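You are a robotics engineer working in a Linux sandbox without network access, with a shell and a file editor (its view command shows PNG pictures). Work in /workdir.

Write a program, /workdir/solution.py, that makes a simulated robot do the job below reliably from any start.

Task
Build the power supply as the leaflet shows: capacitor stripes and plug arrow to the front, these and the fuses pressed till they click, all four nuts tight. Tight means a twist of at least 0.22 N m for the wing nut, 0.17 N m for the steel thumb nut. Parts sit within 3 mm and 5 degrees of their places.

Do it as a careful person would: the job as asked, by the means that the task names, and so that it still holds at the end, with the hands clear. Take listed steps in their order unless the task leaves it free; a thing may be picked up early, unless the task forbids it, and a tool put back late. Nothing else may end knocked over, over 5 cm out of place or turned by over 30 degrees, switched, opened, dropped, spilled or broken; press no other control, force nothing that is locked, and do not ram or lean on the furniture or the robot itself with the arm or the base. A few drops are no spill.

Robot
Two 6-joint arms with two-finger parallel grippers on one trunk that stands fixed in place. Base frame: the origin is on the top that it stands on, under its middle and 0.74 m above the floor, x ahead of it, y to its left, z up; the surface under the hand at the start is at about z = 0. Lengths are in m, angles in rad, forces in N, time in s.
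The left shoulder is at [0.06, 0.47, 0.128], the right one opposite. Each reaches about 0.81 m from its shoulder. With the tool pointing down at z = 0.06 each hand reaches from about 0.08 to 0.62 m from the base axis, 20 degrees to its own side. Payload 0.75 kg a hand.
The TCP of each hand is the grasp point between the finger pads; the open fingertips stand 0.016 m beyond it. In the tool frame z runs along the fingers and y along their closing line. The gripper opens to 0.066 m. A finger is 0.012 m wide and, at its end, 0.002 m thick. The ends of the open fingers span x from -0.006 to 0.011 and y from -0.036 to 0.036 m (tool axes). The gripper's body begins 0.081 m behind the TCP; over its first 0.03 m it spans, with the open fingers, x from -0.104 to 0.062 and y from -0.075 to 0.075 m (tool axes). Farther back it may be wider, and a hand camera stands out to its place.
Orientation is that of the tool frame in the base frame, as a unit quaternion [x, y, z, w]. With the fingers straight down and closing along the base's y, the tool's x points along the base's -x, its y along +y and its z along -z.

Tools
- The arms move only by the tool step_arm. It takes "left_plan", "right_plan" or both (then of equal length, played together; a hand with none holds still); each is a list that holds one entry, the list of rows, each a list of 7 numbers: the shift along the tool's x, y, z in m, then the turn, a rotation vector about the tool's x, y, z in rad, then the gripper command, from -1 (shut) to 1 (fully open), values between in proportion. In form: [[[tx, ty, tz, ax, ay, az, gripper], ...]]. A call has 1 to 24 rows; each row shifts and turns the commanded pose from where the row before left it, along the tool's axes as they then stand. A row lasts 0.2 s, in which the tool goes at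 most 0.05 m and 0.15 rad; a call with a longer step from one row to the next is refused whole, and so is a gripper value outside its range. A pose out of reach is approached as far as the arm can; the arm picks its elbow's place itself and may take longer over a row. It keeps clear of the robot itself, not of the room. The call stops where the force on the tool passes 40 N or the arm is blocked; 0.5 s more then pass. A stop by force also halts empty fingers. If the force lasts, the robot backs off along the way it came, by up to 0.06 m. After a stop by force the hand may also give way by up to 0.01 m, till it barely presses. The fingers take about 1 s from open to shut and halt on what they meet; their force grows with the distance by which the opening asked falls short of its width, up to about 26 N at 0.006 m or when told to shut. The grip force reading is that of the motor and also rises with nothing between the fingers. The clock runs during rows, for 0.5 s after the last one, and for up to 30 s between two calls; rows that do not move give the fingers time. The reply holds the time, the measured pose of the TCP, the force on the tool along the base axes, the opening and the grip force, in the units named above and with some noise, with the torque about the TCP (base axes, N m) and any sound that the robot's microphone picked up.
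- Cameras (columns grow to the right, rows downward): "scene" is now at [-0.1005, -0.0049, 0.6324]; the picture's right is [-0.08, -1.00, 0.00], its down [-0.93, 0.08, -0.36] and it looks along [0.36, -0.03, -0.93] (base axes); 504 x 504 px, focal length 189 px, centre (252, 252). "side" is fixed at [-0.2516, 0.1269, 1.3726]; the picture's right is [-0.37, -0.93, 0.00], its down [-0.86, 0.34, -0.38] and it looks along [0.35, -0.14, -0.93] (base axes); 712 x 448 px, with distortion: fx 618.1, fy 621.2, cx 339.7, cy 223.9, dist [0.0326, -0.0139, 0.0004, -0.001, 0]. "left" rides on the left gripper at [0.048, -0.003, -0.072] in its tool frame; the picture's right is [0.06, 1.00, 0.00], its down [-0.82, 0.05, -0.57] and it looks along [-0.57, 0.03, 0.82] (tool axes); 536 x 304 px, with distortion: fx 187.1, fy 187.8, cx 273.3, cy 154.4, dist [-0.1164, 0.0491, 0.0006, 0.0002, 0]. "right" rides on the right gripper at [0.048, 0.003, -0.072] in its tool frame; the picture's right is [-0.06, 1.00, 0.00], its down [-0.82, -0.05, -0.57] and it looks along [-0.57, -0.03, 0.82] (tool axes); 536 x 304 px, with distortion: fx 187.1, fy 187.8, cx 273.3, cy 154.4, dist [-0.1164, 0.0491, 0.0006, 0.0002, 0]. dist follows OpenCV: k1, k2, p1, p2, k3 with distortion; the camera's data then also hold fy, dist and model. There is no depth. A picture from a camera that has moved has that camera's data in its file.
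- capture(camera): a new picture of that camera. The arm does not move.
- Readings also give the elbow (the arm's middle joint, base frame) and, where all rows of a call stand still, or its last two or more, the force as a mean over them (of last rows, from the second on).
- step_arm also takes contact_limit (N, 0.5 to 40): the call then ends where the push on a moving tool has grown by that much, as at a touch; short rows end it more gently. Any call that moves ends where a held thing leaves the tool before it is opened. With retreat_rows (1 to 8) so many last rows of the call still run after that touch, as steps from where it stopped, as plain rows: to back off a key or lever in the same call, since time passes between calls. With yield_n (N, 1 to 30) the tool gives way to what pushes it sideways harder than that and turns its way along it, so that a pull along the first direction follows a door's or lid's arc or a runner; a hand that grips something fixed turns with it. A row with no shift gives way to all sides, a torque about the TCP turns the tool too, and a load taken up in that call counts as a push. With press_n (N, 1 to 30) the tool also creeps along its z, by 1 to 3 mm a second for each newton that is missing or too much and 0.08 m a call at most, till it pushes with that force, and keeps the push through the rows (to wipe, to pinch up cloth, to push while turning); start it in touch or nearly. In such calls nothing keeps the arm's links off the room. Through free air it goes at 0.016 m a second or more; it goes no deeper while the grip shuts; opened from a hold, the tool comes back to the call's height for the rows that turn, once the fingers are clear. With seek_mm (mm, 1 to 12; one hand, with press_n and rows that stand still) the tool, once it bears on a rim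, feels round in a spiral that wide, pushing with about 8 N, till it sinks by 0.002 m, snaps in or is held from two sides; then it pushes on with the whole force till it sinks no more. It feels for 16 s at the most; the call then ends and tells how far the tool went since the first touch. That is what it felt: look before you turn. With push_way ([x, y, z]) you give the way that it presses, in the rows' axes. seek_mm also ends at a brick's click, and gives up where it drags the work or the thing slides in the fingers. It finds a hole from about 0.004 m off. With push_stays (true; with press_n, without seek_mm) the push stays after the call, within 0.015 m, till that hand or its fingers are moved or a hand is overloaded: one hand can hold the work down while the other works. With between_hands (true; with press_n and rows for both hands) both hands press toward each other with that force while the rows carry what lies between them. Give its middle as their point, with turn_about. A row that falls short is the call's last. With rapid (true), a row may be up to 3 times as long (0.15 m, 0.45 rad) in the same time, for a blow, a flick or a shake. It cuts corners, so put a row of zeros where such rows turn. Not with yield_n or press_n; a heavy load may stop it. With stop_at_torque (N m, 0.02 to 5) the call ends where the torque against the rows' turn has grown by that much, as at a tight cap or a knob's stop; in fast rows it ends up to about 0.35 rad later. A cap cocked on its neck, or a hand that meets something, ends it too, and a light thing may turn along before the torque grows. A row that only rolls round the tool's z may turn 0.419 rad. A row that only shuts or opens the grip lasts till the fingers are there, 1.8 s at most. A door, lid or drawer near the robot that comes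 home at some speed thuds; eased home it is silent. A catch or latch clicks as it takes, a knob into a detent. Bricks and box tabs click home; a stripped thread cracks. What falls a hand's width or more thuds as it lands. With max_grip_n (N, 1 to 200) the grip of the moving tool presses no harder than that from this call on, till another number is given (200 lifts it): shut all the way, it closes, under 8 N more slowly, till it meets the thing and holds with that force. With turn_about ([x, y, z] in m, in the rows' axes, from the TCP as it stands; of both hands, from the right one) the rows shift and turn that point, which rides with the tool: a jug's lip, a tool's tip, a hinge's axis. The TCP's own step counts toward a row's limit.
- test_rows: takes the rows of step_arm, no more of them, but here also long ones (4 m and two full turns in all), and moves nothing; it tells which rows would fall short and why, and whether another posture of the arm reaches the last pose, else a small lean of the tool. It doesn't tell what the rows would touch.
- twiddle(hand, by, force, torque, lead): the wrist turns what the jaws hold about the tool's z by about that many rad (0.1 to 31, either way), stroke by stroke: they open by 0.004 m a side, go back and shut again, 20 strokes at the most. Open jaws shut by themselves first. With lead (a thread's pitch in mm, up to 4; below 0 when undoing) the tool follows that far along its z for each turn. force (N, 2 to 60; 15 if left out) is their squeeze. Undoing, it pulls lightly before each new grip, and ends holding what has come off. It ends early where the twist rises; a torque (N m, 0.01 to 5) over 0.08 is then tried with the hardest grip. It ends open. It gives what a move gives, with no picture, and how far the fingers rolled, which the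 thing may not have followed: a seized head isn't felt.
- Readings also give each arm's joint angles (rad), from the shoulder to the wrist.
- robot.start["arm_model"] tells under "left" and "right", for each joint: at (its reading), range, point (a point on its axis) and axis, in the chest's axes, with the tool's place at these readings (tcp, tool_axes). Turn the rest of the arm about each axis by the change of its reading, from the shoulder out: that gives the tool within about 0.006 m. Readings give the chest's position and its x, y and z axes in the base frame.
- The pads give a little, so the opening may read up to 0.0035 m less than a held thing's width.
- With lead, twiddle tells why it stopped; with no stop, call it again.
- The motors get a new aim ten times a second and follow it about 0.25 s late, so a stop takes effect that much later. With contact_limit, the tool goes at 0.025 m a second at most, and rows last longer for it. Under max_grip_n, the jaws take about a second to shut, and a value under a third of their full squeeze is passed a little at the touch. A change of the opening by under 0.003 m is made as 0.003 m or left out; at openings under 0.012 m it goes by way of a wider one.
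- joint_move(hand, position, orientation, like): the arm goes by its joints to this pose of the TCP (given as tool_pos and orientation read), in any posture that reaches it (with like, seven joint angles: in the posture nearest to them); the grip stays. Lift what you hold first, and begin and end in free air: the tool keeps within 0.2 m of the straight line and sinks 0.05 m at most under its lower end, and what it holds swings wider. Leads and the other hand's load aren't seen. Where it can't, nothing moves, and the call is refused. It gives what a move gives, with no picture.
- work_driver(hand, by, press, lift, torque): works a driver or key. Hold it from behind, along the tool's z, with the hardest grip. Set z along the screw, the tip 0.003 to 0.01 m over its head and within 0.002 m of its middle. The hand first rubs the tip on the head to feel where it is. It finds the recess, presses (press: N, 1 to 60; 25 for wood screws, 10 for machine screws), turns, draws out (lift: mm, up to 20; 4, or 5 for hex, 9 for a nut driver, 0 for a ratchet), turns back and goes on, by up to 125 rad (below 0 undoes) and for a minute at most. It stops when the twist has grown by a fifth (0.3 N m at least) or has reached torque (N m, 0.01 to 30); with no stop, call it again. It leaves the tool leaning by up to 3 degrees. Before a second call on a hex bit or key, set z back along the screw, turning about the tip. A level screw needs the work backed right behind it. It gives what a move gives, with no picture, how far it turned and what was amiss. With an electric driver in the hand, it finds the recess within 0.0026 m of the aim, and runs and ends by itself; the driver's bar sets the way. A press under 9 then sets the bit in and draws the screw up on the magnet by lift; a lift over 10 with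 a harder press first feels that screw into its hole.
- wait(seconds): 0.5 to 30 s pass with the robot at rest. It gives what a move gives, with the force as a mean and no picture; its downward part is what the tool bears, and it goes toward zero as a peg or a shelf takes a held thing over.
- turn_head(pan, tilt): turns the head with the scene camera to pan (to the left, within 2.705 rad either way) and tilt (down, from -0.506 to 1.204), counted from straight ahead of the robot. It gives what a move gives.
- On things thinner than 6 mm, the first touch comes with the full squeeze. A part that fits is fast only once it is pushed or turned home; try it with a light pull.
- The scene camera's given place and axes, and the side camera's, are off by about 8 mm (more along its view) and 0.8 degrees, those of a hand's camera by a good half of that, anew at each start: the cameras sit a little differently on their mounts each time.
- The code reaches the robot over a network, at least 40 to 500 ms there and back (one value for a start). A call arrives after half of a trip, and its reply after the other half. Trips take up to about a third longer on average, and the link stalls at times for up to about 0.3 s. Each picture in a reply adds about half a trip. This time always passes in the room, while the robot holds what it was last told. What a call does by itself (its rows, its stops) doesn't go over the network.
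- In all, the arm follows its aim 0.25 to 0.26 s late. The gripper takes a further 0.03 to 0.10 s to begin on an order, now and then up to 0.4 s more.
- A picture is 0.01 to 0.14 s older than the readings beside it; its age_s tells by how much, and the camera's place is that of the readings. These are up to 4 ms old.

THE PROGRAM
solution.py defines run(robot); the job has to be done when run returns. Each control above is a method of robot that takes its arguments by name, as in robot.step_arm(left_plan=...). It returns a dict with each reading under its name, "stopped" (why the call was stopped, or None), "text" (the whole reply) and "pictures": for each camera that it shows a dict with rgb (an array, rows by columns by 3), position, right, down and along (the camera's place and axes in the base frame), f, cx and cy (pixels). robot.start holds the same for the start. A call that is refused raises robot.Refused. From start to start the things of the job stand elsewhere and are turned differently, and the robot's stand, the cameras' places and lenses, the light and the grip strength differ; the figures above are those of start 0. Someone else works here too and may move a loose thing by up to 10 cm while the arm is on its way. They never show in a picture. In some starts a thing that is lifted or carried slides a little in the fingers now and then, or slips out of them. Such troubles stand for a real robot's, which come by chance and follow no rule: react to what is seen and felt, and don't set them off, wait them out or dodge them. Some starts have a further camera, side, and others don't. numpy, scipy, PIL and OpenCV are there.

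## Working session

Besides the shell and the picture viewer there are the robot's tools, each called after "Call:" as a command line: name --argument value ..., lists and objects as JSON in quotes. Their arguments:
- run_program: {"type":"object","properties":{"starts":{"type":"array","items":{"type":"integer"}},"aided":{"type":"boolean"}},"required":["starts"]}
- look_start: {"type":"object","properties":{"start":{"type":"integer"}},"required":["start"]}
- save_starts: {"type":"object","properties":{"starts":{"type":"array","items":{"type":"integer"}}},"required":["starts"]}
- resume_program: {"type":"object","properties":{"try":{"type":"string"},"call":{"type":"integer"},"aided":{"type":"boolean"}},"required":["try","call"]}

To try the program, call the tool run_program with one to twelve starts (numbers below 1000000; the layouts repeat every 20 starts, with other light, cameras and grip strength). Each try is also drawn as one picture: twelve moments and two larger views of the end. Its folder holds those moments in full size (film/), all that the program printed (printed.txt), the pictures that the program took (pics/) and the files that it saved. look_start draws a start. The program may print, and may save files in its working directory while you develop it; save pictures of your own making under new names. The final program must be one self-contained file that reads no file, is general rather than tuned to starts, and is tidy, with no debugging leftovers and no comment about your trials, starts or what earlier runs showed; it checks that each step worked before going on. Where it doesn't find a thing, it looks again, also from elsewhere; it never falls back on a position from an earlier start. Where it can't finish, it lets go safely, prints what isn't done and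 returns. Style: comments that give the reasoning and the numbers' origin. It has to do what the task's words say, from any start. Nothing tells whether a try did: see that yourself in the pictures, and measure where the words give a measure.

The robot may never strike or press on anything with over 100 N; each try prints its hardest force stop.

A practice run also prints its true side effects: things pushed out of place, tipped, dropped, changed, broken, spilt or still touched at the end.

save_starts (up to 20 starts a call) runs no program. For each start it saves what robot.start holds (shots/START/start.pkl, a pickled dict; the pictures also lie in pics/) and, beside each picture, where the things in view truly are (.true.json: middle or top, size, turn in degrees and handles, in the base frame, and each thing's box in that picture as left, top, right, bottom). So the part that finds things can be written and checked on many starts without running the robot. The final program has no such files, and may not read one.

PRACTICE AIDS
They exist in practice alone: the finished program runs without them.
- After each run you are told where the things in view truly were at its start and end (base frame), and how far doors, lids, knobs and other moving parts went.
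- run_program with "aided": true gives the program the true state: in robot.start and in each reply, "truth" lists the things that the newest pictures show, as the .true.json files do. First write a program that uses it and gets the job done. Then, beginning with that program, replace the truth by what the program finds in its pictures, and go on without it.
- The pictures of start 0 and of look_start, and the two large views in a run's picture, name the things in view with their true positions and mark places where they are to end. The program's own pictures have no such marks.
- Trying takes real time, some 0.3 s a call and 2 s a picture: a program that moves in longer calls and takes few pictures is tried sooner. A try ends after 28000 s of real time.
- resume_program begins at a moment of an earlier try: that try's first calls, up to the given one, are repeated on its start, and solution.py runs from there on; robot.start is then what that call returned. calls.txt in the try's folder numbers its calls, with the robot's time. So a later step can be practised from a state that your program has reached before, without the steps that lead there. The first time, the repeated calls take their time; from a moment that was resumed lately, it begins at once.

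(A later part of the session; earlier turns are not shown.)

```bash
cd /workdir && cat src/f_world.py src/g_bench.py
```

```text
# ---------------------------------------------------------------------------------------------
# What is known of the bench: one Kalman filter over both arms' errors and all things' poses.
# ---------------------------------------------------------------------------------------------
class Thing:
    def __init__(self, kind, slot):
        self.upright_kind, self.slot = kind, slot
        self.kind = kind  # another one while it lies tipped over
        self.pose = None  # in the base frame, or in the tool's frame while an arm holds it; None if lost
        self.holder = None
        self.mounted = False
        self.last_place = None  # of a lost thing

    def where(self, joints=None):
        return self.holder.tool(joints) @ self.pose if self.holder else self.pose

    def lose(self):
        self.last_place = self.where()[:3, 3]
        self.kind, self.pose, self.holder, self.mounted = self.upright_kind, None, None, False


def spread(level, height, lean, swing):
    """Standard deviations of a thing's pose: along x and y, along z, about x and y, about z."""
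    return np.array([level, level, height, lean, lean, swing]) + 1e-6


class Sight:
    """How a thing's edges fit a picture."""

    def __init__(self, step, information, agreeing, expected):
        self.step, self.information = step, information  # the pose's correction, and how well it is known
        self.agreeing, self.expected = agreeing, expected  # numbers of edge points
        self.share = agreeing / max(expected, 1)


class World:
    JITTER = slice(0, 6)  # what the joints differ by from their readings in one picture
    JITTER_SPREAD = np.array([0.4, 0.4, 0.4, 0.8, 0.8, 1.0]) / 1000
    NOISE = 0.35  # px, of one edge point
    BIAS = 0.25  # px, common to a whole curve: blur and glare make light things look larger
    LEAST = spread(0.08, 0.08, 0.002, 0.001)  # no picture is trusted farther than this

    def __init__(self, arms):
        self.arms, self.things = arms, []
        self.cov = np.zeros((6, 6))
        for arm in arms:
            arm.slot = self._grow(18)
            self.reset(arm.slot, ERROR_SPREAD)

    def _grow(self, size):
        self.cov = np.pad(self.cov, (0, size))
        return slice(len(self.cov) - size, len(self.cov))

    def reset(self, slot, deviations):
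        self.cov[slot], self.cov[:, slot] = 0, 0
        self.cov[slot, slot] = np.diag(np.square(deviations))

    def doubt(self, owner, deviations):
        self.cov[owner.slot, owner.slot] += np.diag(np.square(deviations))

    def jolt(self, deviations):
        """Allows for a slide of the chassis with all that is mounted, and for a little play between these."""
        slope, chassis = np.zeros((len(self.cov), 6)), self.things[0]
        for thing in [chassis, *(thing for thing in self.things if thing.mounted)]:
            together = np.eye(6)
            together[:3, 3:] = np.cross(np.eye(3), thing.pose[:3, 3] - chassis.pose[:3, 3]).T
            slope[thing.slot] = np.kron(np.eye(2), thing.pose[:3, :3].T) @ together * deviations
            self.doubt(thing, deviations / 4)
        self.cov += slope @ slope.T

    def add(self, kind):
        self.things.append(Thing(kind, self._grow(6)))
        return self.things[-1]

    def put(self, thing, frame, deviations, holder=None):
        thing.pose, thing.holder = frame, holder
        self.reset(thing.slot, deviations)

    def camera(self, view):
        return view.arm.tool(view.joints) @ view.arm.mount() if view.arm else view.told

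    @staticmethod
    def solids_of(kind, frame):
        """Per solid: the matrix from the base frame into its own, its half sizes, whether it is round."""
        into = np.tile(inverse(frame), (len(kind.solids), 1, 1))
        into[:, :3, 3] -= kind.solids[:, :3]
        return into, kind.solids[:, 3:6], kind.solids[:, 6] > 0

    def solids(self, without=()):
        things = [thing for thing in self.things if thing.pose is not None and thing not in without]
        return [np.concatenate(column) for column in zip(*(self.solids_of(t.kind, t.where()) for t in things))]

    @staticmethod
    def hidden(points, eye, solids):
        """Which points have a solid between them and the eye. Solids shrink so as not to hide their own edges."""
        into, half, is_round = solids
        half = np.maximum(half - 0.3, 0.05)[:, None]
        start = points @ into[:, :3, :3].transpose(0, 2, 1) + into[:, None, :3, 3]
        ray = (into[:, :3, :3] @ eye + into[:, :3, 3])[:, None] - start + 1e-9
        ends = np.stack([(-half - start) / ray, (half - start) / ray])
        enter, leave = ends.min(0).max(-1), ends.max(0).min(-1)
        flat_start, flat_ray = start[..., :2], ray[..., :2]
        nearest = np.clip(-dot(flat_start, flat_ray) / dot(flat_ray, flat_ray), np.maximum(enter, 0), leave)
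        within = length(flat_start + nearest[..., None] * flat_ray) < half[..., 0]
        return ((enter < leave) & (leave > 0) & (enter < 1) & (within | ~is_round[:, None])).any(0)

    def clearance(self, points, without=()):
        """The least distance from any of the points to any thing."""
        into, half, is_round = self.solids(without=without)
        local = abs(points @ into[:, :3, :3].transpose(0, 2, 1) + into[:, None, :3, 3])
        beyond = local - half[:, None]
        beyond[is_round, :, 0] = length(local[is_round, :, :2]) - half[is_round, :1]
        beyond[is_round, :, 1] = -99
        return (length(np.maximum(beyond, 0)) + np.minimum(beyond.max(-1), 0)).min()

    def _slope(self, view, thing):
        """How a thing seems to shift and turn along its own axes, per change of each unknown."""
        frame = thing.where(view.joints)
        seeming = -np.kron(np.eye(2), frame[:3, :3].T) @ view.arm.error_jacobian(view.joints, frame[:3, 3])
        if thing.holder:  # it rides with the tool, so only the camera's mount counts
            seeming[:, :6], seeming[:, 12:] = 0, 0
        slope = np.zeros((6, len(self.cov)))
        slope[:, self.JITTER], slope[:, view.arm.slot], slope[:, thing.slot] = seeming[:, :6], seeming, np.eye(6)
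        return slope

    def _edges(self, view, kind, relative, keep):
        """The pixels of the edge points in view, their normals, and how a change of pose moves them along these."""
        point, outward, counts = kind.seen_from(inverse(relative)[:3, 3])
        seen = carry(relative, point)
        pixels = view.pixels(seen)
        keep = keep & counts & view.shows(seen, pixels)
        point, seen, pixels = point[keep], seen[keep], pixels[keep]
        flow = (view.pixels(seen[:, None] + 0.01 * relative[:3, :3].T) - pixels[:, None]) * 100
        normals = unit(np.einsum("na,nak->nk", kind.edges[keep, 3:6], flow))[:, ::-1] * (1, -1)
        normals *= np.sign(np.einsum("na,nak,nk->n", outward[keep], flow, normals))[:, None]
        gain = np.einsum("nak,nk->na", flow, normals)
        return keep, pixels, normals, np.c_[gain, np.cross(point, gain)]

    def _snap(self, view, kind, relative, open_to_view, stiffness, step, reach):
        """Pulls a shape's edges onto the picture's, from coarse to fine."""
        while True:
            keep, pixels, normals, slope = self._edges(view, kind, nudged(relative, step), open_to_view)
            if len(pixels) < 8:
                return None
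            offsets, found = view.edge_offsets(pixels, normals, kind.edges[keep, 9:12], reach)
            goal = offsets + slope @ step
            member = kind.edges[keep, 14] == np.arange(kind.curves)[:, None]
            for scale in (reach / 1.5, reach / 2.5, reach / 3):  # strays count less and less
                noise = max(self.NOISE, reach / 6)
                weight = found / (1 + ((goal - slope @ step) / scale) ** 2) ** 2 / noise ** 2
                weighted = slope.T * weight
                weighted -= (weighted @ member.T / (member @ weight + self.BIAS ** -2)) @ (member * weight)
                step = np.linalg.solve(weighted @ slope + stiffness, weighted @ goal)
            if reach <= 2:
                return Sight(step, weighted @ slope, (found & (abs(goal - slope @ step) < 0.8)).sum(), len(goal))
            reach = max(2, round(reach * 0.6))

    def sight(self, view, kind, frame, prior, solids):
        """The best fit of a shape near a pose with that covariance; None if too little of it is in view."""
        camera = self.camera(view)
        relative = inverse(camera) @ frame
        points = carry(frame, kind.seen_from(inverse(relative)[:3, 3])[0])
        rays = camera[:3, 3] - points
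        # Farther off or flatter, neighbouring edges blur into each other.
        near = (length(rays) < 200 + 2.5 * kind.radius) & (rays[:, 2] > 0.4 * length(rays))
        keep = self._edges(view, kind, relative, near)[0]
        if keep.sum() < 8:
            return None
        open_to_view = near & ~self.hidden(points, camera[:3, 3], solids)
        slope = self._edges(view, kind, relative, open_to_view)[3]
        if len(slope) < 8:
            return None
        blur = np.sqrt(dot(slope @ prior, slope).max())  # px
        reach = int(np.clip(1.5 + 2.5 * blur, 3, 3 + kind.radius / 12))
        # Where the doubt is wider than edges can be told apart, many first guesses compete.
        count = int(min(6 * (blur / reach) ** 2, 50))
        guesses = np.random.default_rng(0).multivariate_normal(np.zeros(6), prior, count)
        stiffness = np.linalg.inv(prior)
        sights = [self._snap(view, kind, relative, open_to_view, stiffness, guess, reach)
                  for guess in [np.zeros(6), *guesses]]
        return max(filter(None, sights), key=lambda s: s.agreeing - s.step @ stiffness @ s.step / 4, default=None)

    def measure(self, view, thing, solids=None):
        """Learns from one thing in a picture. True if it is where expected, False if not, None if out of view."""
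        slope = self._slope(view, thing)
        prior = slope @ self.cov @ slope.T + np.diag(self.LEAST ** 2)
        sight = self.sight(view, thing.kind, thing.where(view.joints), prior, solids or self.solids())
        TRACE('sight', self, view, thing, sight, prior)
        if sight is None:
            return None
        stiffness = np.linalg.inv(prior)
        # Of a held fuse little more than its two ends shows, and these are what matters.
        least = 4 if thing.holder and thing.kind is FUSE else max(8, sight.expected / 2)
        if sight.agreeing < least or sight.step @ stiffness @ sight.step > 30:
            return False
        gain = self.cov @ slope.T @ stiffness
        self.cov -= gain @ (prior - np.linalg.inv(sight.information + stiffness)) @ gain.T
        self._correct(gain @ sight.step, view)
        return True

    def _correct(self, change, view):
        view.joints = view.joints + change[self.JITTER]
        for arm in self.arms:
            arm.errors += change[arm.slot]
        for thing in self.things:
            if thing.pose is not None:
                thing.pose = nudged(thing.pose, change[thing.slot])

    def observe(self, view):
        """Learns from all things in a hand's picture, the best known first; tells the outcome for each."""
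        view.locate()
        self.reset(self.JITTER, self.JITTER_SPREAD)
        solids = self.solids()
        self.doubt(view.arm, ERROR_SPREAD / 500)  # the errors change a little with the posture
        # The cues of the other kinds hold against the blue tray only, not against the chassis.
        plain = (BOARD, TRANSFORMER, CAPACITOR, PLUG, FUSE)
        return {thing: self.measure(view, thing, solids) for thing in self.things
                if thing.pose is not None and not thing.holder and (thing.kind in plain or not thing.mounted)}

    def matches(self, view, thing, frames):
        """How strongly a thing's edges show at each of these poses: near 0 by chance, 0.2 to 0.7 if it is there."""
        kind, camera, others, scores = thing.kind, self.camera(view), self.solids([thing]), []
        near = length((others[0] @ frames[0][:, 3])[:, :3]) < 50 + length(others[1])
        for frame in frames:
            relative = inverse(camera) @ frame
            solids = [np.concatenate([a[near], b]) for a, b in zip(others, self.solids_of(kind, frame))]
            points = carry(frame, kind.seen_from(inverse(relative)[:3, 3])[0])
            _, pixels, normals, _ = self._edges(view, kind, relative, ~self.hidden(points, camera[:3, 3], solids))
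            scores.append(view.edge_strengths(pixels, normals).sum() / (len(pixels) + 4) if len(pixels) else 0)
        return np.array(scores)

    def plan_view(self, views, xs, ys, height):
        """The log colours of a level grid, blended from the pictures that see it best, and where any does."""
        grid = np.stack([*np.meshgrid(xs, ys, indexing="ij"), np.full((len(xs), len(ys)), height)], -1)
        total, weights = 0, 0
        for view in views:
            camera = self.camera(view)
            seen = carry(inverse(camera), grid).astype(np.float32)
            pixels = view.pixels(seen)
            distance = length(seen)
            weight = view.shows(seen, pixels) * ((camera[2, 3] - height) / distance) ** 6 * (200 / distance) ** 4
            weight *= 1 - 0.98 * view.blackness(pixels)
            total, weights = total + np.log(view.colours(pixels) + 12) * weight[..., None], weights + weight
        return (total / (weights[..., None] + 1e-12)).astype(np.float32), weights > 1e-5

    def candidates(self, views, kind, area, height, count, least=0.35):
        """(score, pose) of the best matches of a kind's marks in a convex area, with its origin at that height."""
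        cell = 1.0 if kind.radius < 20 else 2.0
        span = np.arange(-int((kind.radius + 14) / cell), int((kind.radius + 14) / cell) + 1) * cell
        xs, ys = (np.arange(low + span[0], high + span[-1], cell) for low, high in zip(area.min(0), area.max(0)))
        colours, covered = self.plan_view(views, xs, ys, height + kind.face)
        layers = [colours @ mark[0].astype(np.float32) for mark in kind.marks]
        x, y = np.meshgrid(span, span, indexing="ij")
        best, best_angle = np.full(covered.shape, -9.0), np.zeros(covered.shape)
        turns = int(kind.period / min(0.2, 8 / kind.radius)) + 1
        for angle in (np.arange(turns) - turns // 2) * kind.period / turns:
            u, v = x * np.cos(angle) + y * np.sin(angle), y * np.cos(angle) - x * np.sin(angle)
            shares = []
            for layer, (_, high, low, contrast) in zip(layers, kind.marks):
                kernel = high(u, v) / high(u, v).sum() - low(u, v) / low(u, v).sum()
                shares.append(cv2.filter2D(layer, -1, (kernel / contrast).astype(np.float32)))
            score = 0.8 * np.min(shares, 0) + 0.2 * np.mean(shares, 0)  # every mark has to be there
            best_angle[score > best] = angle
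            best = np.maximum(best, score)
        allowed = np.zeros(covered.shape, np.uint8)
        cv2.fillConvexPoly(allowed, np.round((area - (xs[0], ys[0])) / cell)[:, ::-1].astype(np.int32), 1)
        allowed &= cv2.erode(covered.astype(np.uint8), np.ones((len(span) // 2,) * 2))
        best[allowed == 0] = -9
        found = []
        while len(found) < count and best.max() > least:
            i, j = np.unravel_index(best.argmax(), best.shape)
            found.append((best[i, j], pose((xs[i], ys[j], height), turn(Z * best_angle[i, j]))))
            best[np.hypot(xs[:, None] - xs[i], ys - ys[j]) < kind.radius + 3] = -9
        return found

    def contrasts(self, view, kind, frames, widths):
        """Per pose, about how many edge points show their cue between so far inside and so far outside."""
        relative = inverse(self.camera(view)) @ frames
        points, outward, counts = kind.seen_from(np.linalg.inv(relative)[:, None, :3, 3])
        fall = 0
        for sign in (1, -1):
            beside = points - sign * widths * outward
            seen = beside @ relative[:, :3, :3].transpose(0, 2, 1) + relative[:, None, :3, 3]
            pixels = view.pixels(seen)
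            counts = counts & view.shows(seen, pixels)
            fall = fall + sign * dot(np.log(view.colours(pixels) + 12), kind.edges[:, 9:12])
        return dot(counts, np.tanh(2 * fall))

    def tumbled(self, views, kind, frame):
        """The pose near a rough one, at any height and tilt, that suits all the pictures together.

        Of many random steps the best few survive, and the steps shrink round by round. Some are
        quarter turns, since an outline may look the same after these.
        """
        random, frames = np.random.default_rng(0), [frame]
        for size in np.geomspace(kind.radius / 5, 0.25, 20):
            steps = random.normal(size=(120, 6)) * np.repeat([size, 1.5 * size / kind.radius], 3)
            steps *= random.uniform(0.2, 1, (120, 1))
            steps[:12, 5] += np.arange(12) * np.pi / 2
            frames = np.array([*frames, *(nudged(frames[random.integers(len(frames))], step) for step in steps)])
            widths = 0.6 + random.uniform(0, 2 * size, (len(kind.edges), 1))
            frames = frames[np.argsort(-sum(self.contrasts(view, kind, frames, widths) for view in views))[:6]]
        return frames[0]


# ---------------------------------------------------------------------------------------------
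# Finding things.
# ---------------------------------------------------------------------------------------------
# Where each hand looks first: the way from the chassis to the tray's end on its side, and from the
# tray's middle to its back (both 0..1), the TCP's height, the turn toward the chassis and the lean.
# Turns and leans differ widely, since only that tells the errors of the joints from each other.
SURVEY = [(0.15, 0.0, 170, 0.0, 0.0), (0.15, -0.3, 130, -0.6, 0.15), (0.2, 0.3, 120, 0.8, -0.2),
          (0.35, 0.0, 150, 1.5, 0.3), (0.5, 0.5, 120, 0.0, -0.3), (0.5, 0.0, 100, -0.8, 0.0),
          (0.5, -0.55, 100, 0.3, -0.1), (0.8, -0.55, 100, 1.3, 0.0), (0.8, 0.5, 130, 0.6, -0.25),
          (0.8, -0.1, 150, -0.2, 0.1), (0.88, -0.65, 110, 0.0, 0.0)]
SURVEY_VIEWS = len(SURVEY)
CLEAR_SIGHT = np.array([-0.2, 0.0, 0.98])  # in the tool's frame: the middle of the view beside the fingers
CAMERA_PLACE = np.array([48.0, 0.0, -72.0])
JUST_FOUND = spread(2.0, 0.3, 0.002, 0.15)
FITTED = spread(2.0, 0.3, 0.002, 0.06)
TUMBLED = spread(2.0, 2.0, 0.08, 0.08)
BETWEEN_VIEWS = spread(0.4, 0.2, 0.002, 0.01)


class Bench:
    """The robot, and what it sees on the tray."""

    def __init__(self, robot):
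        self.robot = robot
        self.arms = [Arm(robot, "left"), Arm(robot, "right")]
        self.world = World(self.arms)
        self.chassis = self.world.add(CHASSIS)
        self.tray = None  # its four corners
        self.decoys = []

    def find_tray(self):
        """The tray is the largest blue patch in the head's picture, and the chassis lies on it."""
        xs, ys = np.arange(60, 700, 3.0), np.arange(-700, 700, 3.0)
        picture = self.robot.start["pictures"]["scene"]
        for pan, tilt in ((0.0, 1.1), (0.4, 0.9), (-0.4, 0.9), (0.0, 1.1)):
            views = [View(picture)]
            colours, covered = self.world.plan_view(views, xs, ys, FLOOR + 5)
            blue = covered & (colours @ WARM < -0.3) & (colours @ (Z - Y) > 0.13)
            blue = cv2.morphologyEx(blue.astype(np.uint8), cv2.MORPH_CLOSE, np.ones((9, 9)))
            outlines = cv2.findContours(blue, cv2.RETR_EXTERNAL, cv2.CHAIN_APPROX_SIMPLE)[0]
            if outlines:
                corners = cv2.boxPoints(cv2.minAreaRect(max(outlines, key=cv2.contourArea)))
                self.tray = corners[:, ::-1] * 3.0 + (xs[0], ys[0])
                for _, frame in self.world.candidates(views, CHASSIS, self.tray, FLOOR + CHASSIS.rests[0], 1):
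                    return frame
            self.robot.turn_head(pan=pan, tilt=tilt)
            picture = self.robot.capture(camera="scene")["pictures"]["scene"]
        raise Failed("the tray with the chassis was not found")

    def view_from(self, arm, point, height, yaw, lean=0.0):
        """Brings a hand's camera over a point of the tray. Gives its picture in a list, empty if out of reach."""
        axes = turn(Z * yaw) @ turn(-Y * lean) @ DOWN
        eye, ray = axes @ CAMERA_PLACE + Z * height, axes @ CLEAR_SIGHT
        hit = eye + ray * (FLOOR - eye[2]) / ray[2]
        target = pose((*(point[:2] - hit[:2]), height), axes)
        try:
            path = arm.path([target], 40)
        except Failed:
            return []
        arm.follow(path, rest=1)
        return [arm.look()]

    def survey(self):
        """Looks over the tray with both hands, which finds the parts and the arms' errors together."""
        world, frame = self.world, self.find_tray()
        extent = carry(inverse(frame), np.c_[self.tray, np.zeros(4)])
        left, right = self.arms
        ends = {left: extent[:, 1].max(), right: extent[:, 1].min()}
        self.parking = {arm: pose(carry(frame, (-20, 0.85 * end, 170)), DOWN) for arm, end in ends.items()}
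        left.move(self.parking[left])
        views = []
        for arm in (right, left):
            for out, back, height, yaw, lean in SURVEY:
                point = carry(frame, (back * extent[:, 0].max(), out * ends[arm], 0))
                views += self.view_from(arm, point, height, heading(frame) - np.sign(ends[arm]) * yaw, lean)
        self.chassis.pose = frame
        # The errors are too large for one linear step, so the pictures are gone through again and
        # again, each time from the result before: by the chassis alone, with the big parts, with all.
        for kinds in ([], [], LOOSE_KINDS[:6], LOOSE_KINDS[6:]):
            for kind in kinds:
                things = [world.add(kind) for _ in range(kind.count)]
                self.search(things, views, self.upright_guesses(views, kind, self.tray))
            world.reset(self.chassis.slot, spread(12, 0, 0, 0.04))
            for arm in self.arms:
                world.reset(arm.slot, ERROR_SPREAD)
            for thing in world.things[1:]:
                world.reset(thing.slot, FITTED)
            confirmed = [view.arm for view in views if world.observe(view)[self.chassis]]
            TRACE('pass', self, views, confirmed)
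            if min(confirmed.count(arm) for arm in self.arms) < 3:
                raise Failed("the hands' cameras did not make out the chassis")
        self.tray = carry(self.chassis.pose, extent)[:, :2]

    def fit(self, views, kind, frame, deviations=JUST_FOUND):
        """Fits one pose to the nearest pictures in turn. Gives it with the share of its edge points that agree."""
        world, cov, counts = self.world, np.diag(deviations ** 2), []
        others = world.solids()
        for view in sorted(views, key=lambda view: length(world.camera(view)[:3, 3] - frame[:3, 3])):
            prior = cov + np.diag(BETWEEN_VIEWS ** 2)
            solids = [np.concatenate(pair) for pair in zip(others, world.solids_of(kind, frame))]
            sight = world.sight(view, kind, frame, prior, solids) if len(counts) < 5 else None
            if sight:
                stiffness = np.linalg.inv(prior)
                fits = sight.share > 0.4 and sight.step @ stiffness @ sight.step < 16
                counts.append((sight.agreeing * fits, sight.expected))
                if fits:
                    frame, cov = nudged(frame, sight.step), np.linalg.inv(sight.information + stiffness)
        return frame, np.divide(*np.sum([(0, 5), *counts], 0))

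    def upright_guesses(self, views, kind, area):
        """(kind, bonus, pose, deviations) where its marks show on a holder or the floor, and no known thing is."""
        column = np.arange(-6, 30, 3)[:, None] * Z
        for rest in kind.rests:
            yield from [(kind, 0.3 * min(score, 1) + 0.1 * (rest == kind.rests[0]), frame, JUST_FOUND)
                        for score, frame in self.world.candidates(views, kind, area, FLOOR + rest, kind.count + 14)
                        if self.world.clearance(frame[:3, 3] + column) > 2][:kind.count + 5]

    def tumbled_guesses(self, views, kind, area):
        """The same for a thing that has fallen, and may lie aslant on top of others."""
        rough = [entry for height in np.arange(0, CAPACITOR.top, 3 + kind.radius / 12)
                 for entry in self.world.candidates(views, kind, area, FLOOR + height, 6, 0.15)
                 if self.room(kind, entry[1]) > 0.7]
        places = []
        for score, frame in sorted(rough, key=lambda entry: -entry[0]):
            if len(places) < 4 and all(length(frame[:2, 3] - place) > 6 + kind.radius / 4 for place in places):
                places.append(frame[:2, 3])
                yield kind, 0.3 * min(score, 1) - 0.1, self.world.tumbled(views, kind, frame), TUMBLED

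    def tipped_guesses(self, views, kind, area):
        """The same for a part that has tipped over. Its ends look much alike, so it is tried both ways round."""
        for tipped in (other for other in RIGHTED if other.name == kind.name):
            for _, bonus, frame, deviations in self.upright_guesses(views, tipped, area):
                yield from [(tipped, bonus - 0.03, spun(frame, spin), deviations) for spin in (0, np.pi)]

    def search(self, things, views, guesses):
        """Gives lost things of one kind the guesses at which their edges fit best."""
        found = []
        for kind, bonus, frame, deviations in guesses:
            if kind is CAPACITOR:  # its stripe is a notch in a thin rim, told only from the exact middle
                middle = self.fit(views, kind, frame, deviations)[0][:3, 3]
                frame = [*self.world.candidates(views, kind, middle[None, :2], middle[2], 1), (0, frame)][0][1]
                deviations = deviations if deviations is TUMBLED else FITTED
            frame, share = self.fit(views, kind, frame, deviations)
            TRACE('candidate', kind, bonus, share, frame)
            # With height and tilt free, edges that belong to other things can make up two thirds.
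            least = max(0.45 + 0.1 * self.misses(frame), 0.68 * (deviations is TUMBLED))
            apart = frame[2, 3] > FLOOR - 2 and self.room(kind, frame) > 0.85 * kind.solids[-1, 3:6].min() - 0.6
            if share > least and apart:
                found.append((share + bonus - 0.2 * self.misses(frame), frame, deviations, kind))
        for thing in things:
            if found:
                _, frame, deviations, thing.kind = max(found, key=lambda entry: entry[0])
                self.world.put(thing, frame, deviations)
                found = [entry for entry in found if length(entry[1][:2, 3] - frame[:2, 3]) > thing.kind.radius]

    def room(self, kind, frame):
        """How far the middle of a thing at this pose is from all known ones."""
        return self.world.clearance(carry(frame, kind.solids[-1:, :3]))

    def misses(self, frame):
        """How often a thing has seemed to be at this place and wasn't."""
        return sum(length(frame[:3, 3] - place) < 5 for place in self.decoys)
```

```bash
cd /workdir && cat src/h_hands.py
```

```text
# ---------------------------------------------------------------------------------------------
# Taking and carrying.
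# ---------------------------------------------------------------------------------------------
JUST_PLACED = spread(0.6, 0.5, 0.01, 0.03)
JOLT = spread(0.3, 0.0, 0.0, 0.002)  # the chassis has some play in its corner brackets
ON_TARGET = np.array([1.4, 2.2, 2.0])  # how far open fingers may be off, along the tool's axes
# Places along the tool's x: the middles of the pads and of the fingertips, and as near to the
# wrist's axis as the pads still hold a nut.
MID_PAD, MID_TIP, NEAR_AXIS = 1.5, 2.2, 0.7
STOOP = 0.7  # rad; a lean by this, and one the other way by the rest of a right angle, leave 20 mm under the hand
EMPTY = 1.2  # an opening under this holds nothing: the thinnest parts measure 3 mm, and the pads give 1.3


def hand_points(opening):
    """Points under the gripper's rail, bracket and camera, and on the fingers, which grow toward their roots."""
    points = [(x, y, -81) for x in (-25, 0, 25) for y in range(-75, 76, 25)]
    for x, z in ((-104, -115), (-100, -92), (-75, -88), (-50, -84), (50, -68), (62, -80), (62, -105)):
        points += [(x, y, z) for y in (-22, 0, 22)]
    for rise in (0, 4, 8, 14, 20, 28, 36, 44, 52, 70):
        for x in np.linspace(-2.5 - 0.38 * rise, 7 + 0.25 * rise, 4):
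            for y in np.linspace(0, 2.5 + 0.47 * rise, 3) + opening / 2:
                points += [(x, y, TIP - rise), (x, -y, TIP - rise)]
    return np.array(points)


def spins(period):
    """The turns about z that leave a thing of this period as it was."""
    return np.arange(0, 2 * np.pi - 0.01, period or np.pi / 12)


def pinch(frame, angle, tips, ahead):
    """The upright tool with its fingertips so high over a frame's origin, which lies so far along the tool's x."""
    return pose(frame[:3, 3], turn(Z * angle)) @ pose((ahead, 0, tips + TIP), DOWN)


class Grip:
    """A way to take a thing: how deep, how far round its axis, and how far leaning about the pads' middle."""

    def __init__(self, kind, tips, spin, lean):
        self.kind, self.tips, self.spin, self.lean = kind, tips, spin, lean
        self.opening = min(kind.width + 14, 66)

    def on(self, frame):
        """The tool's pose on a thing with this pose."""
        # A nut has to turn about the wrist's axis, and a fuse's cradle leaves just room for the fingertips.
        ahead = {WING_NUT: NEAR_AXIS, THUMB_NUT: NEAR_AXIS, FUSE: MID_TIP}.get(self.kind, MID_PAD)
        return spun(frame, self.spin) @ pose((self.tips + 4.5) * Z, turn(self.lean)) @ pinch(pose(), 0, -4.5, ahead)

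    def alike(self, frame):
        """Of the poses in which the thing looks the same as in this one, the one that is square to the tool."""
        return frame if self.kind.period > np.pi else spun(frame, self.spin) @ pose(axes=turn(self.lean * X))


class Hands(Bench):
    """Finds, takes, carries and lets go. One arm works at a time, while the other keeps to its end of the tray."""

    def __init__(self, robot):
        super().__init__(robot)
        self.view, self.seen = None, {}  # its newest picture, and which things this shows where expected
        self.held = None
        self.span = 0.0  # the opening with which the held thing was taken
        self.vain = []  # the tool's poses at which the fingers have not got hold, since they last did
        self.stands = []  # (kind, pose) of all that was taken from a holder, which stays behind

    def use_arm_at(self, point):
        arm = self.arms[int(carry(inverse(self.chassis.pose), point)[1] < 0)]
        if arm is not self.arm:
            self.park()
            self.arm = arm

    def park(self):
        self.travel(self.parking[self.arm], 66)

    def look(self):
        self.view = self.arm.look()
        self.seen = self.world.observe(self.view)
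        TRACE('look', self, self.view, self.seen)

    def height_seen(self, thing, heights, lead=0.06):
        """By which of these heights a thing has to be raised to fit the newest picture, and how well it then does.

        In doubt it has stayed: another height has to score more by this lead.
        """
        frame = thing.where(self.view.joints)
        scores = self.world.matches(self.view, thing, [raised(frame, height) for height in heights])
        best = np.argmax(scores - lead * np.minimum(abs(heights) / 2, 1))
        TRACE('say', '  height', thing.kind.name, heights[best], scores[best], scores[np.argmin(abs(heights))])
        return heights[best], scores[best]

    def find(self, thing):
        """Looks for a lost thing from several sides: round its last place first, then all over the tray."""
        ends = [self.parking[arm][:3, 3] for arm in sorted(self.arms, key=lambda arm: arm is not self.arm)]
        middle = self.chassis.pose[:3, 3]
        spots = [middle + share * (end - middle) for end in ends for share in (0.6, 1.0)]
        square = np.array([[1, 1], [1, -1], [-1, -1], [-1, 1]])
        for spot in spots if thing.last_place is None else [thing.last_place, *spots]:
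            self.use_arm_at(spot)
            self.rise(110)
            self.arm.set_opening(66, wait=False)
            centre = np.array([np.clip(spot[0], middle[0] - 30, middle[0] + 30), spot[1], 0])
            views = [view for x, y, yaw in ((0, 50, -0.9), (-50, 0, 0), (50, 0, 0), (0, -50, 0.9))
                     for view in self.view_from(self.arm, centre + (x, y, 0), 110, yaw)]
            for view in views:
                self.world.observe(view)
            if views:
                where = views, thing.kind, spot[:2] + 120 * square
                guesses = *self.upright_guesses(*where), *self.tumbled_guesses(*where), *self.tipped_guesses(*where)
                self.search([thing], views, guesses)
            TRACE('say', 'FIND', thing.kind.name, thing.kind in RIGHTED and ('TIPPED', thing.kind.top), spot, thing.pose is not None and (thing.pose[:3, 3], turn_of(thing.pose[:3, :3]) * 57.3))
            if thing.pose is not None:
                return
        raise Failed(f"the {thing.kind.name} was not found")

    def merit(self, tool, opening, without):
        """How good a pose is for the hand: first room for the fingers, then a wrist near its usual roll."""
        try:
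            elbow, roll = self.arm.posture(tool)[[2, 5]]
            self.arm.posture(raised(tool, 50))
        except Failed:
            return -np.inf
        if elbow > 2.6:  # from 2.65 on, the robot holds the hand back from its own shoulder
            return -np.inf
        points = carry(tool, hand_points(opening))
        room = min(self.world.clearance(points, without), 8) - max(FLOOR - 1.5 - points[:, 2].min(), 0)
        return room - abs(heading(tool @ pose(axes=DOWN))) - 20 * max(abs(roll) - 2.6, 0)

    def go(self, *targets, step):
        """Moves through free air. A call that ends short with nothing in the way is taken up again."""
        for _ in range(3):
            if self.arm.move(*targets, step=step):
                return
            if self.arm.reply["stopped"]:
                raise Failed(f"the hand was {self.arm.reply['stopped']}")
        raise Failed("the hand fell short of its goal")

    def rise(self, height):
        tool = self.arm.tool()
        if tool[2, 3] < height - 2:
            self.go(raised(tool, height - tool[2, 3]), step=15)

    def travel(self, target, opening=None):
        """Up, across and down, with hand and load over all that stands between."""
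        start, held = self.arm.tool(), [self.held] if self.held else []
        points = np.vstack([hand_points(66), *(carry(t.pose, t.kind.edges[:, :3] * (1, 1, 0)) for t in held)])
        line = np.linspace(start[:3, 3], target[:3, 3], 2 + int(length(target[:2, 3] - start[:2, 3]) / 10))
        # The tallest loose part may have been moved since it was seen, so the way is never lower than that.
        height = FLOOR + CAPACITOR.top + 12 + points[:, 2].max()
        while height < 150 and min(self.world.clearance(points @ end[:3, :3].T + (x, y, height), held)
                                   for x, y, _ in line for end in (start, target)) < 12:
            height += 8
        self.rise(height)
        if opening:
            self.arm.set_opening(opening, wait=False)
        # The corner is given twice, so that the trailing arm doesn't cut it.
        self.go(*[raised(target, height - target[2, 3])] * (2 if target[2, 3] < height - 1 else 0), target, step=25)

    def approach(self, target):
        """Brings the open fingers down to the pose that a function gives from the newest pictures.

        The joints stick too much for small corrections, so a miss is mended by coming down anew.
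        """
        arm, bias = self.arm, np.zeros(3)
        for attempt in range(6):
            miss = (inverse(target()) @ arm.tool())[:3, 3]
            TRACE('say', '  approach', attempt, miss)
            if (abs(miss) < ON_TARGET * (1 + 0.15 * attempt * (attempt > 2))).all():
                return
            if attempt and miss[2] < -8 and arm.touches():
                break
            if attempt:
                bias -= np.clip(target()[:3, :3] @ miss / 2, -1, 1)
            goal = pose(bias) @ target()
            self.go(*[backed(goal, 8)] * (2 if miss[2] > -8 else 0), goal, step=4.5)
            self.look()
        raise Failed("the fingers did not get into place")

    def shut(self, kind):
        """Tells whether the fingers then span the kind's width, less what the pads give."""
        self.arm.set_opening(0)
        self.arm.relax()
        self.span = self.arm.opening
        return abs(self.span - (kind.width - 1.3)) < 2.4

    def write_off(self, thing, reason):
        """Notes that a thing has to be looked for anew, and rather somewhere else.

        A mounted one counts as gone only if the fingers have shut on nothing.
        """
        if not thing.mounted or self.arm.opening < EMPTY:
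            self.decoys.append(thing.pose[:3, 3])
            thing.lose()
        raise Failed(reason)

    def confirm(self, thing):
        """Makes sure by the newest picture that a loose thing is where it is thought to be.

        In dim light a part that is there may score 0.2, so less is asked where a search has found it again.
        """
        score = self.world.matches(self.view, thing, [thing.pose])[0]
        TRACE('say', '  confirm', self.seen[thing], score)
        if not (self.seen[thing] or thing.mounted or score > 0.25 - 0.12 * self.misses(thing.pose)):
            self.write_off(thing, f"the {thing.kind.name} is no longer where it was")

    def confirm_stripe(self, thing):
        """Makes sure that a capacitor's stripe faces the camera: from afar, its minus signs can pass for its edge."""
        frames = np.array([spun(thing.pose, spin) for spin in (0, *np.linspace(-0.7, 0.7, 14))])
        counts = self.world.contrasts(self.view, CAPACITOR, frames, 1.3)
        TRACE('say', '  stripe', counts[0] - np.median(counts))
        if counts[0] < np.median(counts) + 12:  # half of the edge points of the stripe and its notch
            thing.lose()
            raise Failed("the capacitor's stripe is not where it seemed to be")

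    def grip_merit(self, grip, thing):
        """A grip that has just failed counts less: something unknown may be in the fingers' way."""
        tool = grip.on(thing.pose)
        repeats = sum(length((tool - old)[:3, 3]) < 8 and abs(tool[:, 1] @ old[:, 1]) > 0.8 for old in self.vain)
        return self.merit(tool, grip.opening, [thing]) - 5 * repeats

    def best_grip(self, thing, goal):
        """The grip that leaves most room for the hand, at the thing's goal too. It leans only where it has to."""
        kind = thing.kind
        on_holder = thing.last_place is None and thing.pose[2, 3] > FLOOR + kind.rests[0] - 2
        tips = kind.tips if on_holder else max(kind.tips, -kind.rests[-1] - 1)  # they just touch what it lies on

        def merit(grip):
            there = [self.merit(grip.on(spun(goal, spin)), kind.width + 6, [thing])
                     for spin in spins(kind.period)] if kind.period else [0]
            return max(there) + self.grip_merit(grip, thing) - 8 * (kind is CAPACITOR) * abs(wrapped(grip.spin)) ** 0.3

        # A capacitor can be taken from any side, though best with its stripe toward the camera.
        sides = spins(0 if kind is CAPACITOR else kind.period and np.pi)
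        # The pads stay flat on the thing in a lean about their closing line, or about a fuse's own axis.
        ways = (X, Y) if kind is FUSE else (Y,)
        for leans in [[0 * Z], *([size * way, -size * way] for way in ways for size in (0.1, 0.2, 0.3))]:
            grip = max((Grip(kind, tips, spin, lean) for spin in sides for lean in leans), key=merit)
            if merit(grip) > -np.inf:
                TRACE('say', '  grip', grip.spin, grip.lean, merit(grip), self.arm.posture(grip.on(thing.pose))[2])
                return grip
        self.write_off(thing, f"the {kind.name} is out of reach")

    def pick(self, thing, grip):
        arm, kind, world = self.arm, thing.kind, self.world
        self.travel(backed(grip.on(thing.pose), kind.top - grip.tips + 20), grip.opening)
        self.look()
        self.confirm(thing)
        self.vain.append(grip.on(thing.pose))
        self.approach(lambda: grip.on(thing.pose))
        self.confirm(thing)
        if kind is CAPACITOR and grip.spin == 0 and not thing.mounted:
            self.confirm_stripe(thing)
        if not self.shut(kind):
            self.write_off(thing, f"the fingers missed the {kind.name}")
        self.vain.clear()
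        if kind is SPACER or len(kind.rests) > 1:
            self.stands.append((kind, thing.pose))

        # The fingers centre what they take, and square it if it has flat sides; a picture tells the rest.
        held = inverse(arm.tool()) @ grip.alike(thing.pose)
        held[1, 3] = 0
        squared = kind in (BOARD, PLUG, FUSE)
        if squared:
            held = spun(held, wrapped(heading(held), np.pi))
        tilt = max(0.005, *np.sqrt(np.diag(world.cov)[thing.slot][3:5]))
        world.put(thing, held, np.array([0.5, 0.2, 0.1, tilt, tilt, 0.01 if squared else 0.07]), arm)
        self.held, thing.mounted = thing, False
        self.look()
        world.measure(self.view, thing)
        TRACE('say', '  taken', self.span, held[:3, 3], thing.pose[:3, 3])
        arm.push = -3.0 if kind is TRANSFORMER else 0.0  # its weight
        self.go(raised(arm.tool(), 25), step=4)
        self.check_hold()
        world.doubt(thing, spread(0.1, 0.2, 0.004, 0.005))
        world.measure(self.view, thing)
        TRACE('say', '  lifted', arm.opening, thing.pose[:3, 3], turn_of(held[:3, :3].T @ thing.pose[:3, :3]) * 57.3)

    def check_grip(self):
        if abs(self.arm.opening - self.span) > 1.8:
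            raise Failed(f"the {self.held.kind.name} slipped")

    def check_hold(self):
        """Makes sure that the thing is still held, and sees how it has slid in the fingers."""
        thing = self.held
        self.check_grip()
        self.look()
        tips = thing.pose[2, 3] - TIP
        overlap = thing.kind.solids[-1, [2, 5]].sum() - tips  # of the fingers with the solid that they span
        heights = np.arange(max(5, tips // 2), min(1.5 - overlap, -1), -0.5)
        # Thin steel and glass show so faintly in the fingers that by chance a wrong height leads by up to 0.12.
        rise, score = self.height_seen(thing, heights, 0.16 if thing.kind in (WING_NUT, FUSE) else 0.06)
        if score > 0.15 and abs(rise) > 0.7:
            thing.pose = raised(thing.pose, -rise)
        if thing.kind is CAPACITOR:  # it can twist as well, and neither the pads nor its ring square it
            self.world.doubt(thing, spread(0.05, 0.5, 0.002, 0.12))
            self.world.measure(self.view, thing)
            TRACE('say', '  twist', heading(thing.pose) * 57.3, thing.pose[:3, 3])

    def comes_up(self):
        """Tries the held thing with a light pull, about 10 N. If it is fast, the hand comes back down."""
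        start = self.arm.tool()
        self.arm.move(raised(start, 6), step=2.5)
        fast = self.arm.tugs()
        TRACE('say', '  pull', self.arm.force[2], self.arm.tool()[2, 3] - start[2, 3])
        if fast:
            self.arm.move(start, step=2.5)
            self.world.jolt(JOLT)
        return not fast

    def let_go(self, frame):
        """Opens by little, since neighbours are near, and backs off upward.

        The hand may swing by 5 mm as it starts, which would flick a flat part away; from these it opens wide.
        """
        arm, thing = self.arm, self.held
        self.world.put(thing, frame, JUST_PLACED)
        self.held, arm.push = None, 0.0
        arm.set_opening(66 if thing.kind in (PAD, DISC) else arm.opening + 8.5)
        self.go(raised(arm.tool(), frame[2, 3] + thing.kind.top + 16 + TIP - arm.tool()[2, 3]), step=6)

    def step_down(self, target, height, end, stride):
        """One step toward a pose, from so high over it to 2.5 mm under the end. False if something is in the way.

        The arm yields 1 mm to some 1.3 to 3 N, so a short step only touches what it meets.
        """
        start, goal = self.arm.tool()[2, 3], max(height - stride, end - 2.5)
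        self.arm.move(raised(target, goal), step=stride / 2.4)
        return start - self.arm.tool()[2, 3] > 0.4 * (height - goal) or not self.arm.touches()

    def touch_down(self, target):
        """Down toward a pose till something is met, or to just under it."""
        for _ in range(12):
            height = self.arm.tool()[2, 3] - target[2, 3]
            if height < -1.5 or not self.step_down(target, height, -1.5, 4):
                return

    def free_spot(self):
        """Where the held thing can be laid down: the board on its stand, all else on bare floor near by."""
        thing, here = self.held, self.held.where()
        if thing.kind is BOARD:
            return next(frame for kind, frame in self.stands if kind is BOARD)
        outline = self.tray.astype(np.float32)

        def merit(spot):
            room = min(cv2.pointPolygonTest(outline, tuple(spot), True) - 15,
                       length(spot - self.arm.points[1, :2]) - 190,  # nearer the shoulder, the elbow is at its end
                       self.world.clearance(np.array([[*spot, FLOOR + 10]]), [thing]),
                       *(length(spot - frame[:2, 3]) - kind.radius for kind, frame in self.stands))
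            return min(room - thing.kind.radius, 14) - length(spot - here[:2, 3]) / 50

        def ease(frame):
            tools = [frame @ inverse(thing.pose)]
            if thing.kind in RIGHTED:  # it will be taken again, for its next quarter turn
                tools.append(Grip(thing.kind, thing.kind.tips, 0, STOOP * Y).on(frame))
            return merit(frame[:2, 3]) + 2 * min(self.merit(tool, thing.kind.width + 14, [thing]) for tool in tools)

        side = np.sign(self.parking[self.arm][1, 3] - self.chassis.pose[1, 3])
        spots = carry(self.chassis.pose, [(x, side * y, 0) for x in range(-96, 97, 8) for y in range(140, 380, 8)])
        spots = sorted(spots[:, :2], key=merit, reverse=True)[:160:10]
        return max((pose((*spot, FLOOR + thing.kind.rests[-1]), turn(Z * spin))
                    for spot in spots for spin in spins(np.pi / 6)), key=ease)

    def lay_down(self):
        target = self.free_spot() @ inverse(self.held.pose)
        self.go(raised(self.arm.tool(), 10), step=4)
        self.travel(raised(target, 25))
        self.touch_down(target)
        TRACE('say', '  laid', self.held.where()[:3, 3], turn_of(self.held.where()[:3, :3]) * 57.3, self.merit(target, 30, [self.held]), self.arm.joints, self.arm.force)

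    def turn_up(self, thing):
        """Gives a tipped part a quarter turn: the hand takes it leaning one way, and lays it down leaning the other.

        From where the leaning hand has no room, the part is only moved away.
        """
        kind = thing.kind
        grips = [Grip(kind, kind.tips, spin, STOOP * Y) for spin in spins(kind.period)]
        grip = max(grips, key=lambda grip: self.grip_merit(grip, thing))
        TRACE('say', 'TURN UP', self.grip_merit(grip, thing), grip.spin)
        if self.grip_merit(grip, thing) > 1:
            self.pick(thing, grip)
            thing.kind = RIGHTED[kind]
            thing.pose = thing.pose @ pose(kind.top / 2 * Z, turn(Y * np.pi / 2)) @ pose(-thing.kind.top / 2 * Z)
        else:
            self.pick(thing, self.best_grip(thing, thing.pose))
        self.lay_down()
        self.let_go(thing.where())
        thing.lose()

    def free_hand(self):
        """After a mishap: lays down what the fingers still hold, and takes them out of the way."""
        arm, thing = self.arm, self.held
        arm.relax(rest=5)  # fingers that have lost their thing take a second to meet
        TRACE('say', 'free hand', arm.opening)
        if thing and arm.opening > EMPTY:
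            if self.comes_up():  # what is stuck is left there, or the chassis would come along
                self.lay_down()
            self.let_go(thing.where())
        else:
            arm.set_opening(arm.opening + 10)
        if thing:
            self.held = None
            thing.lose()
        self.rise(110)
```

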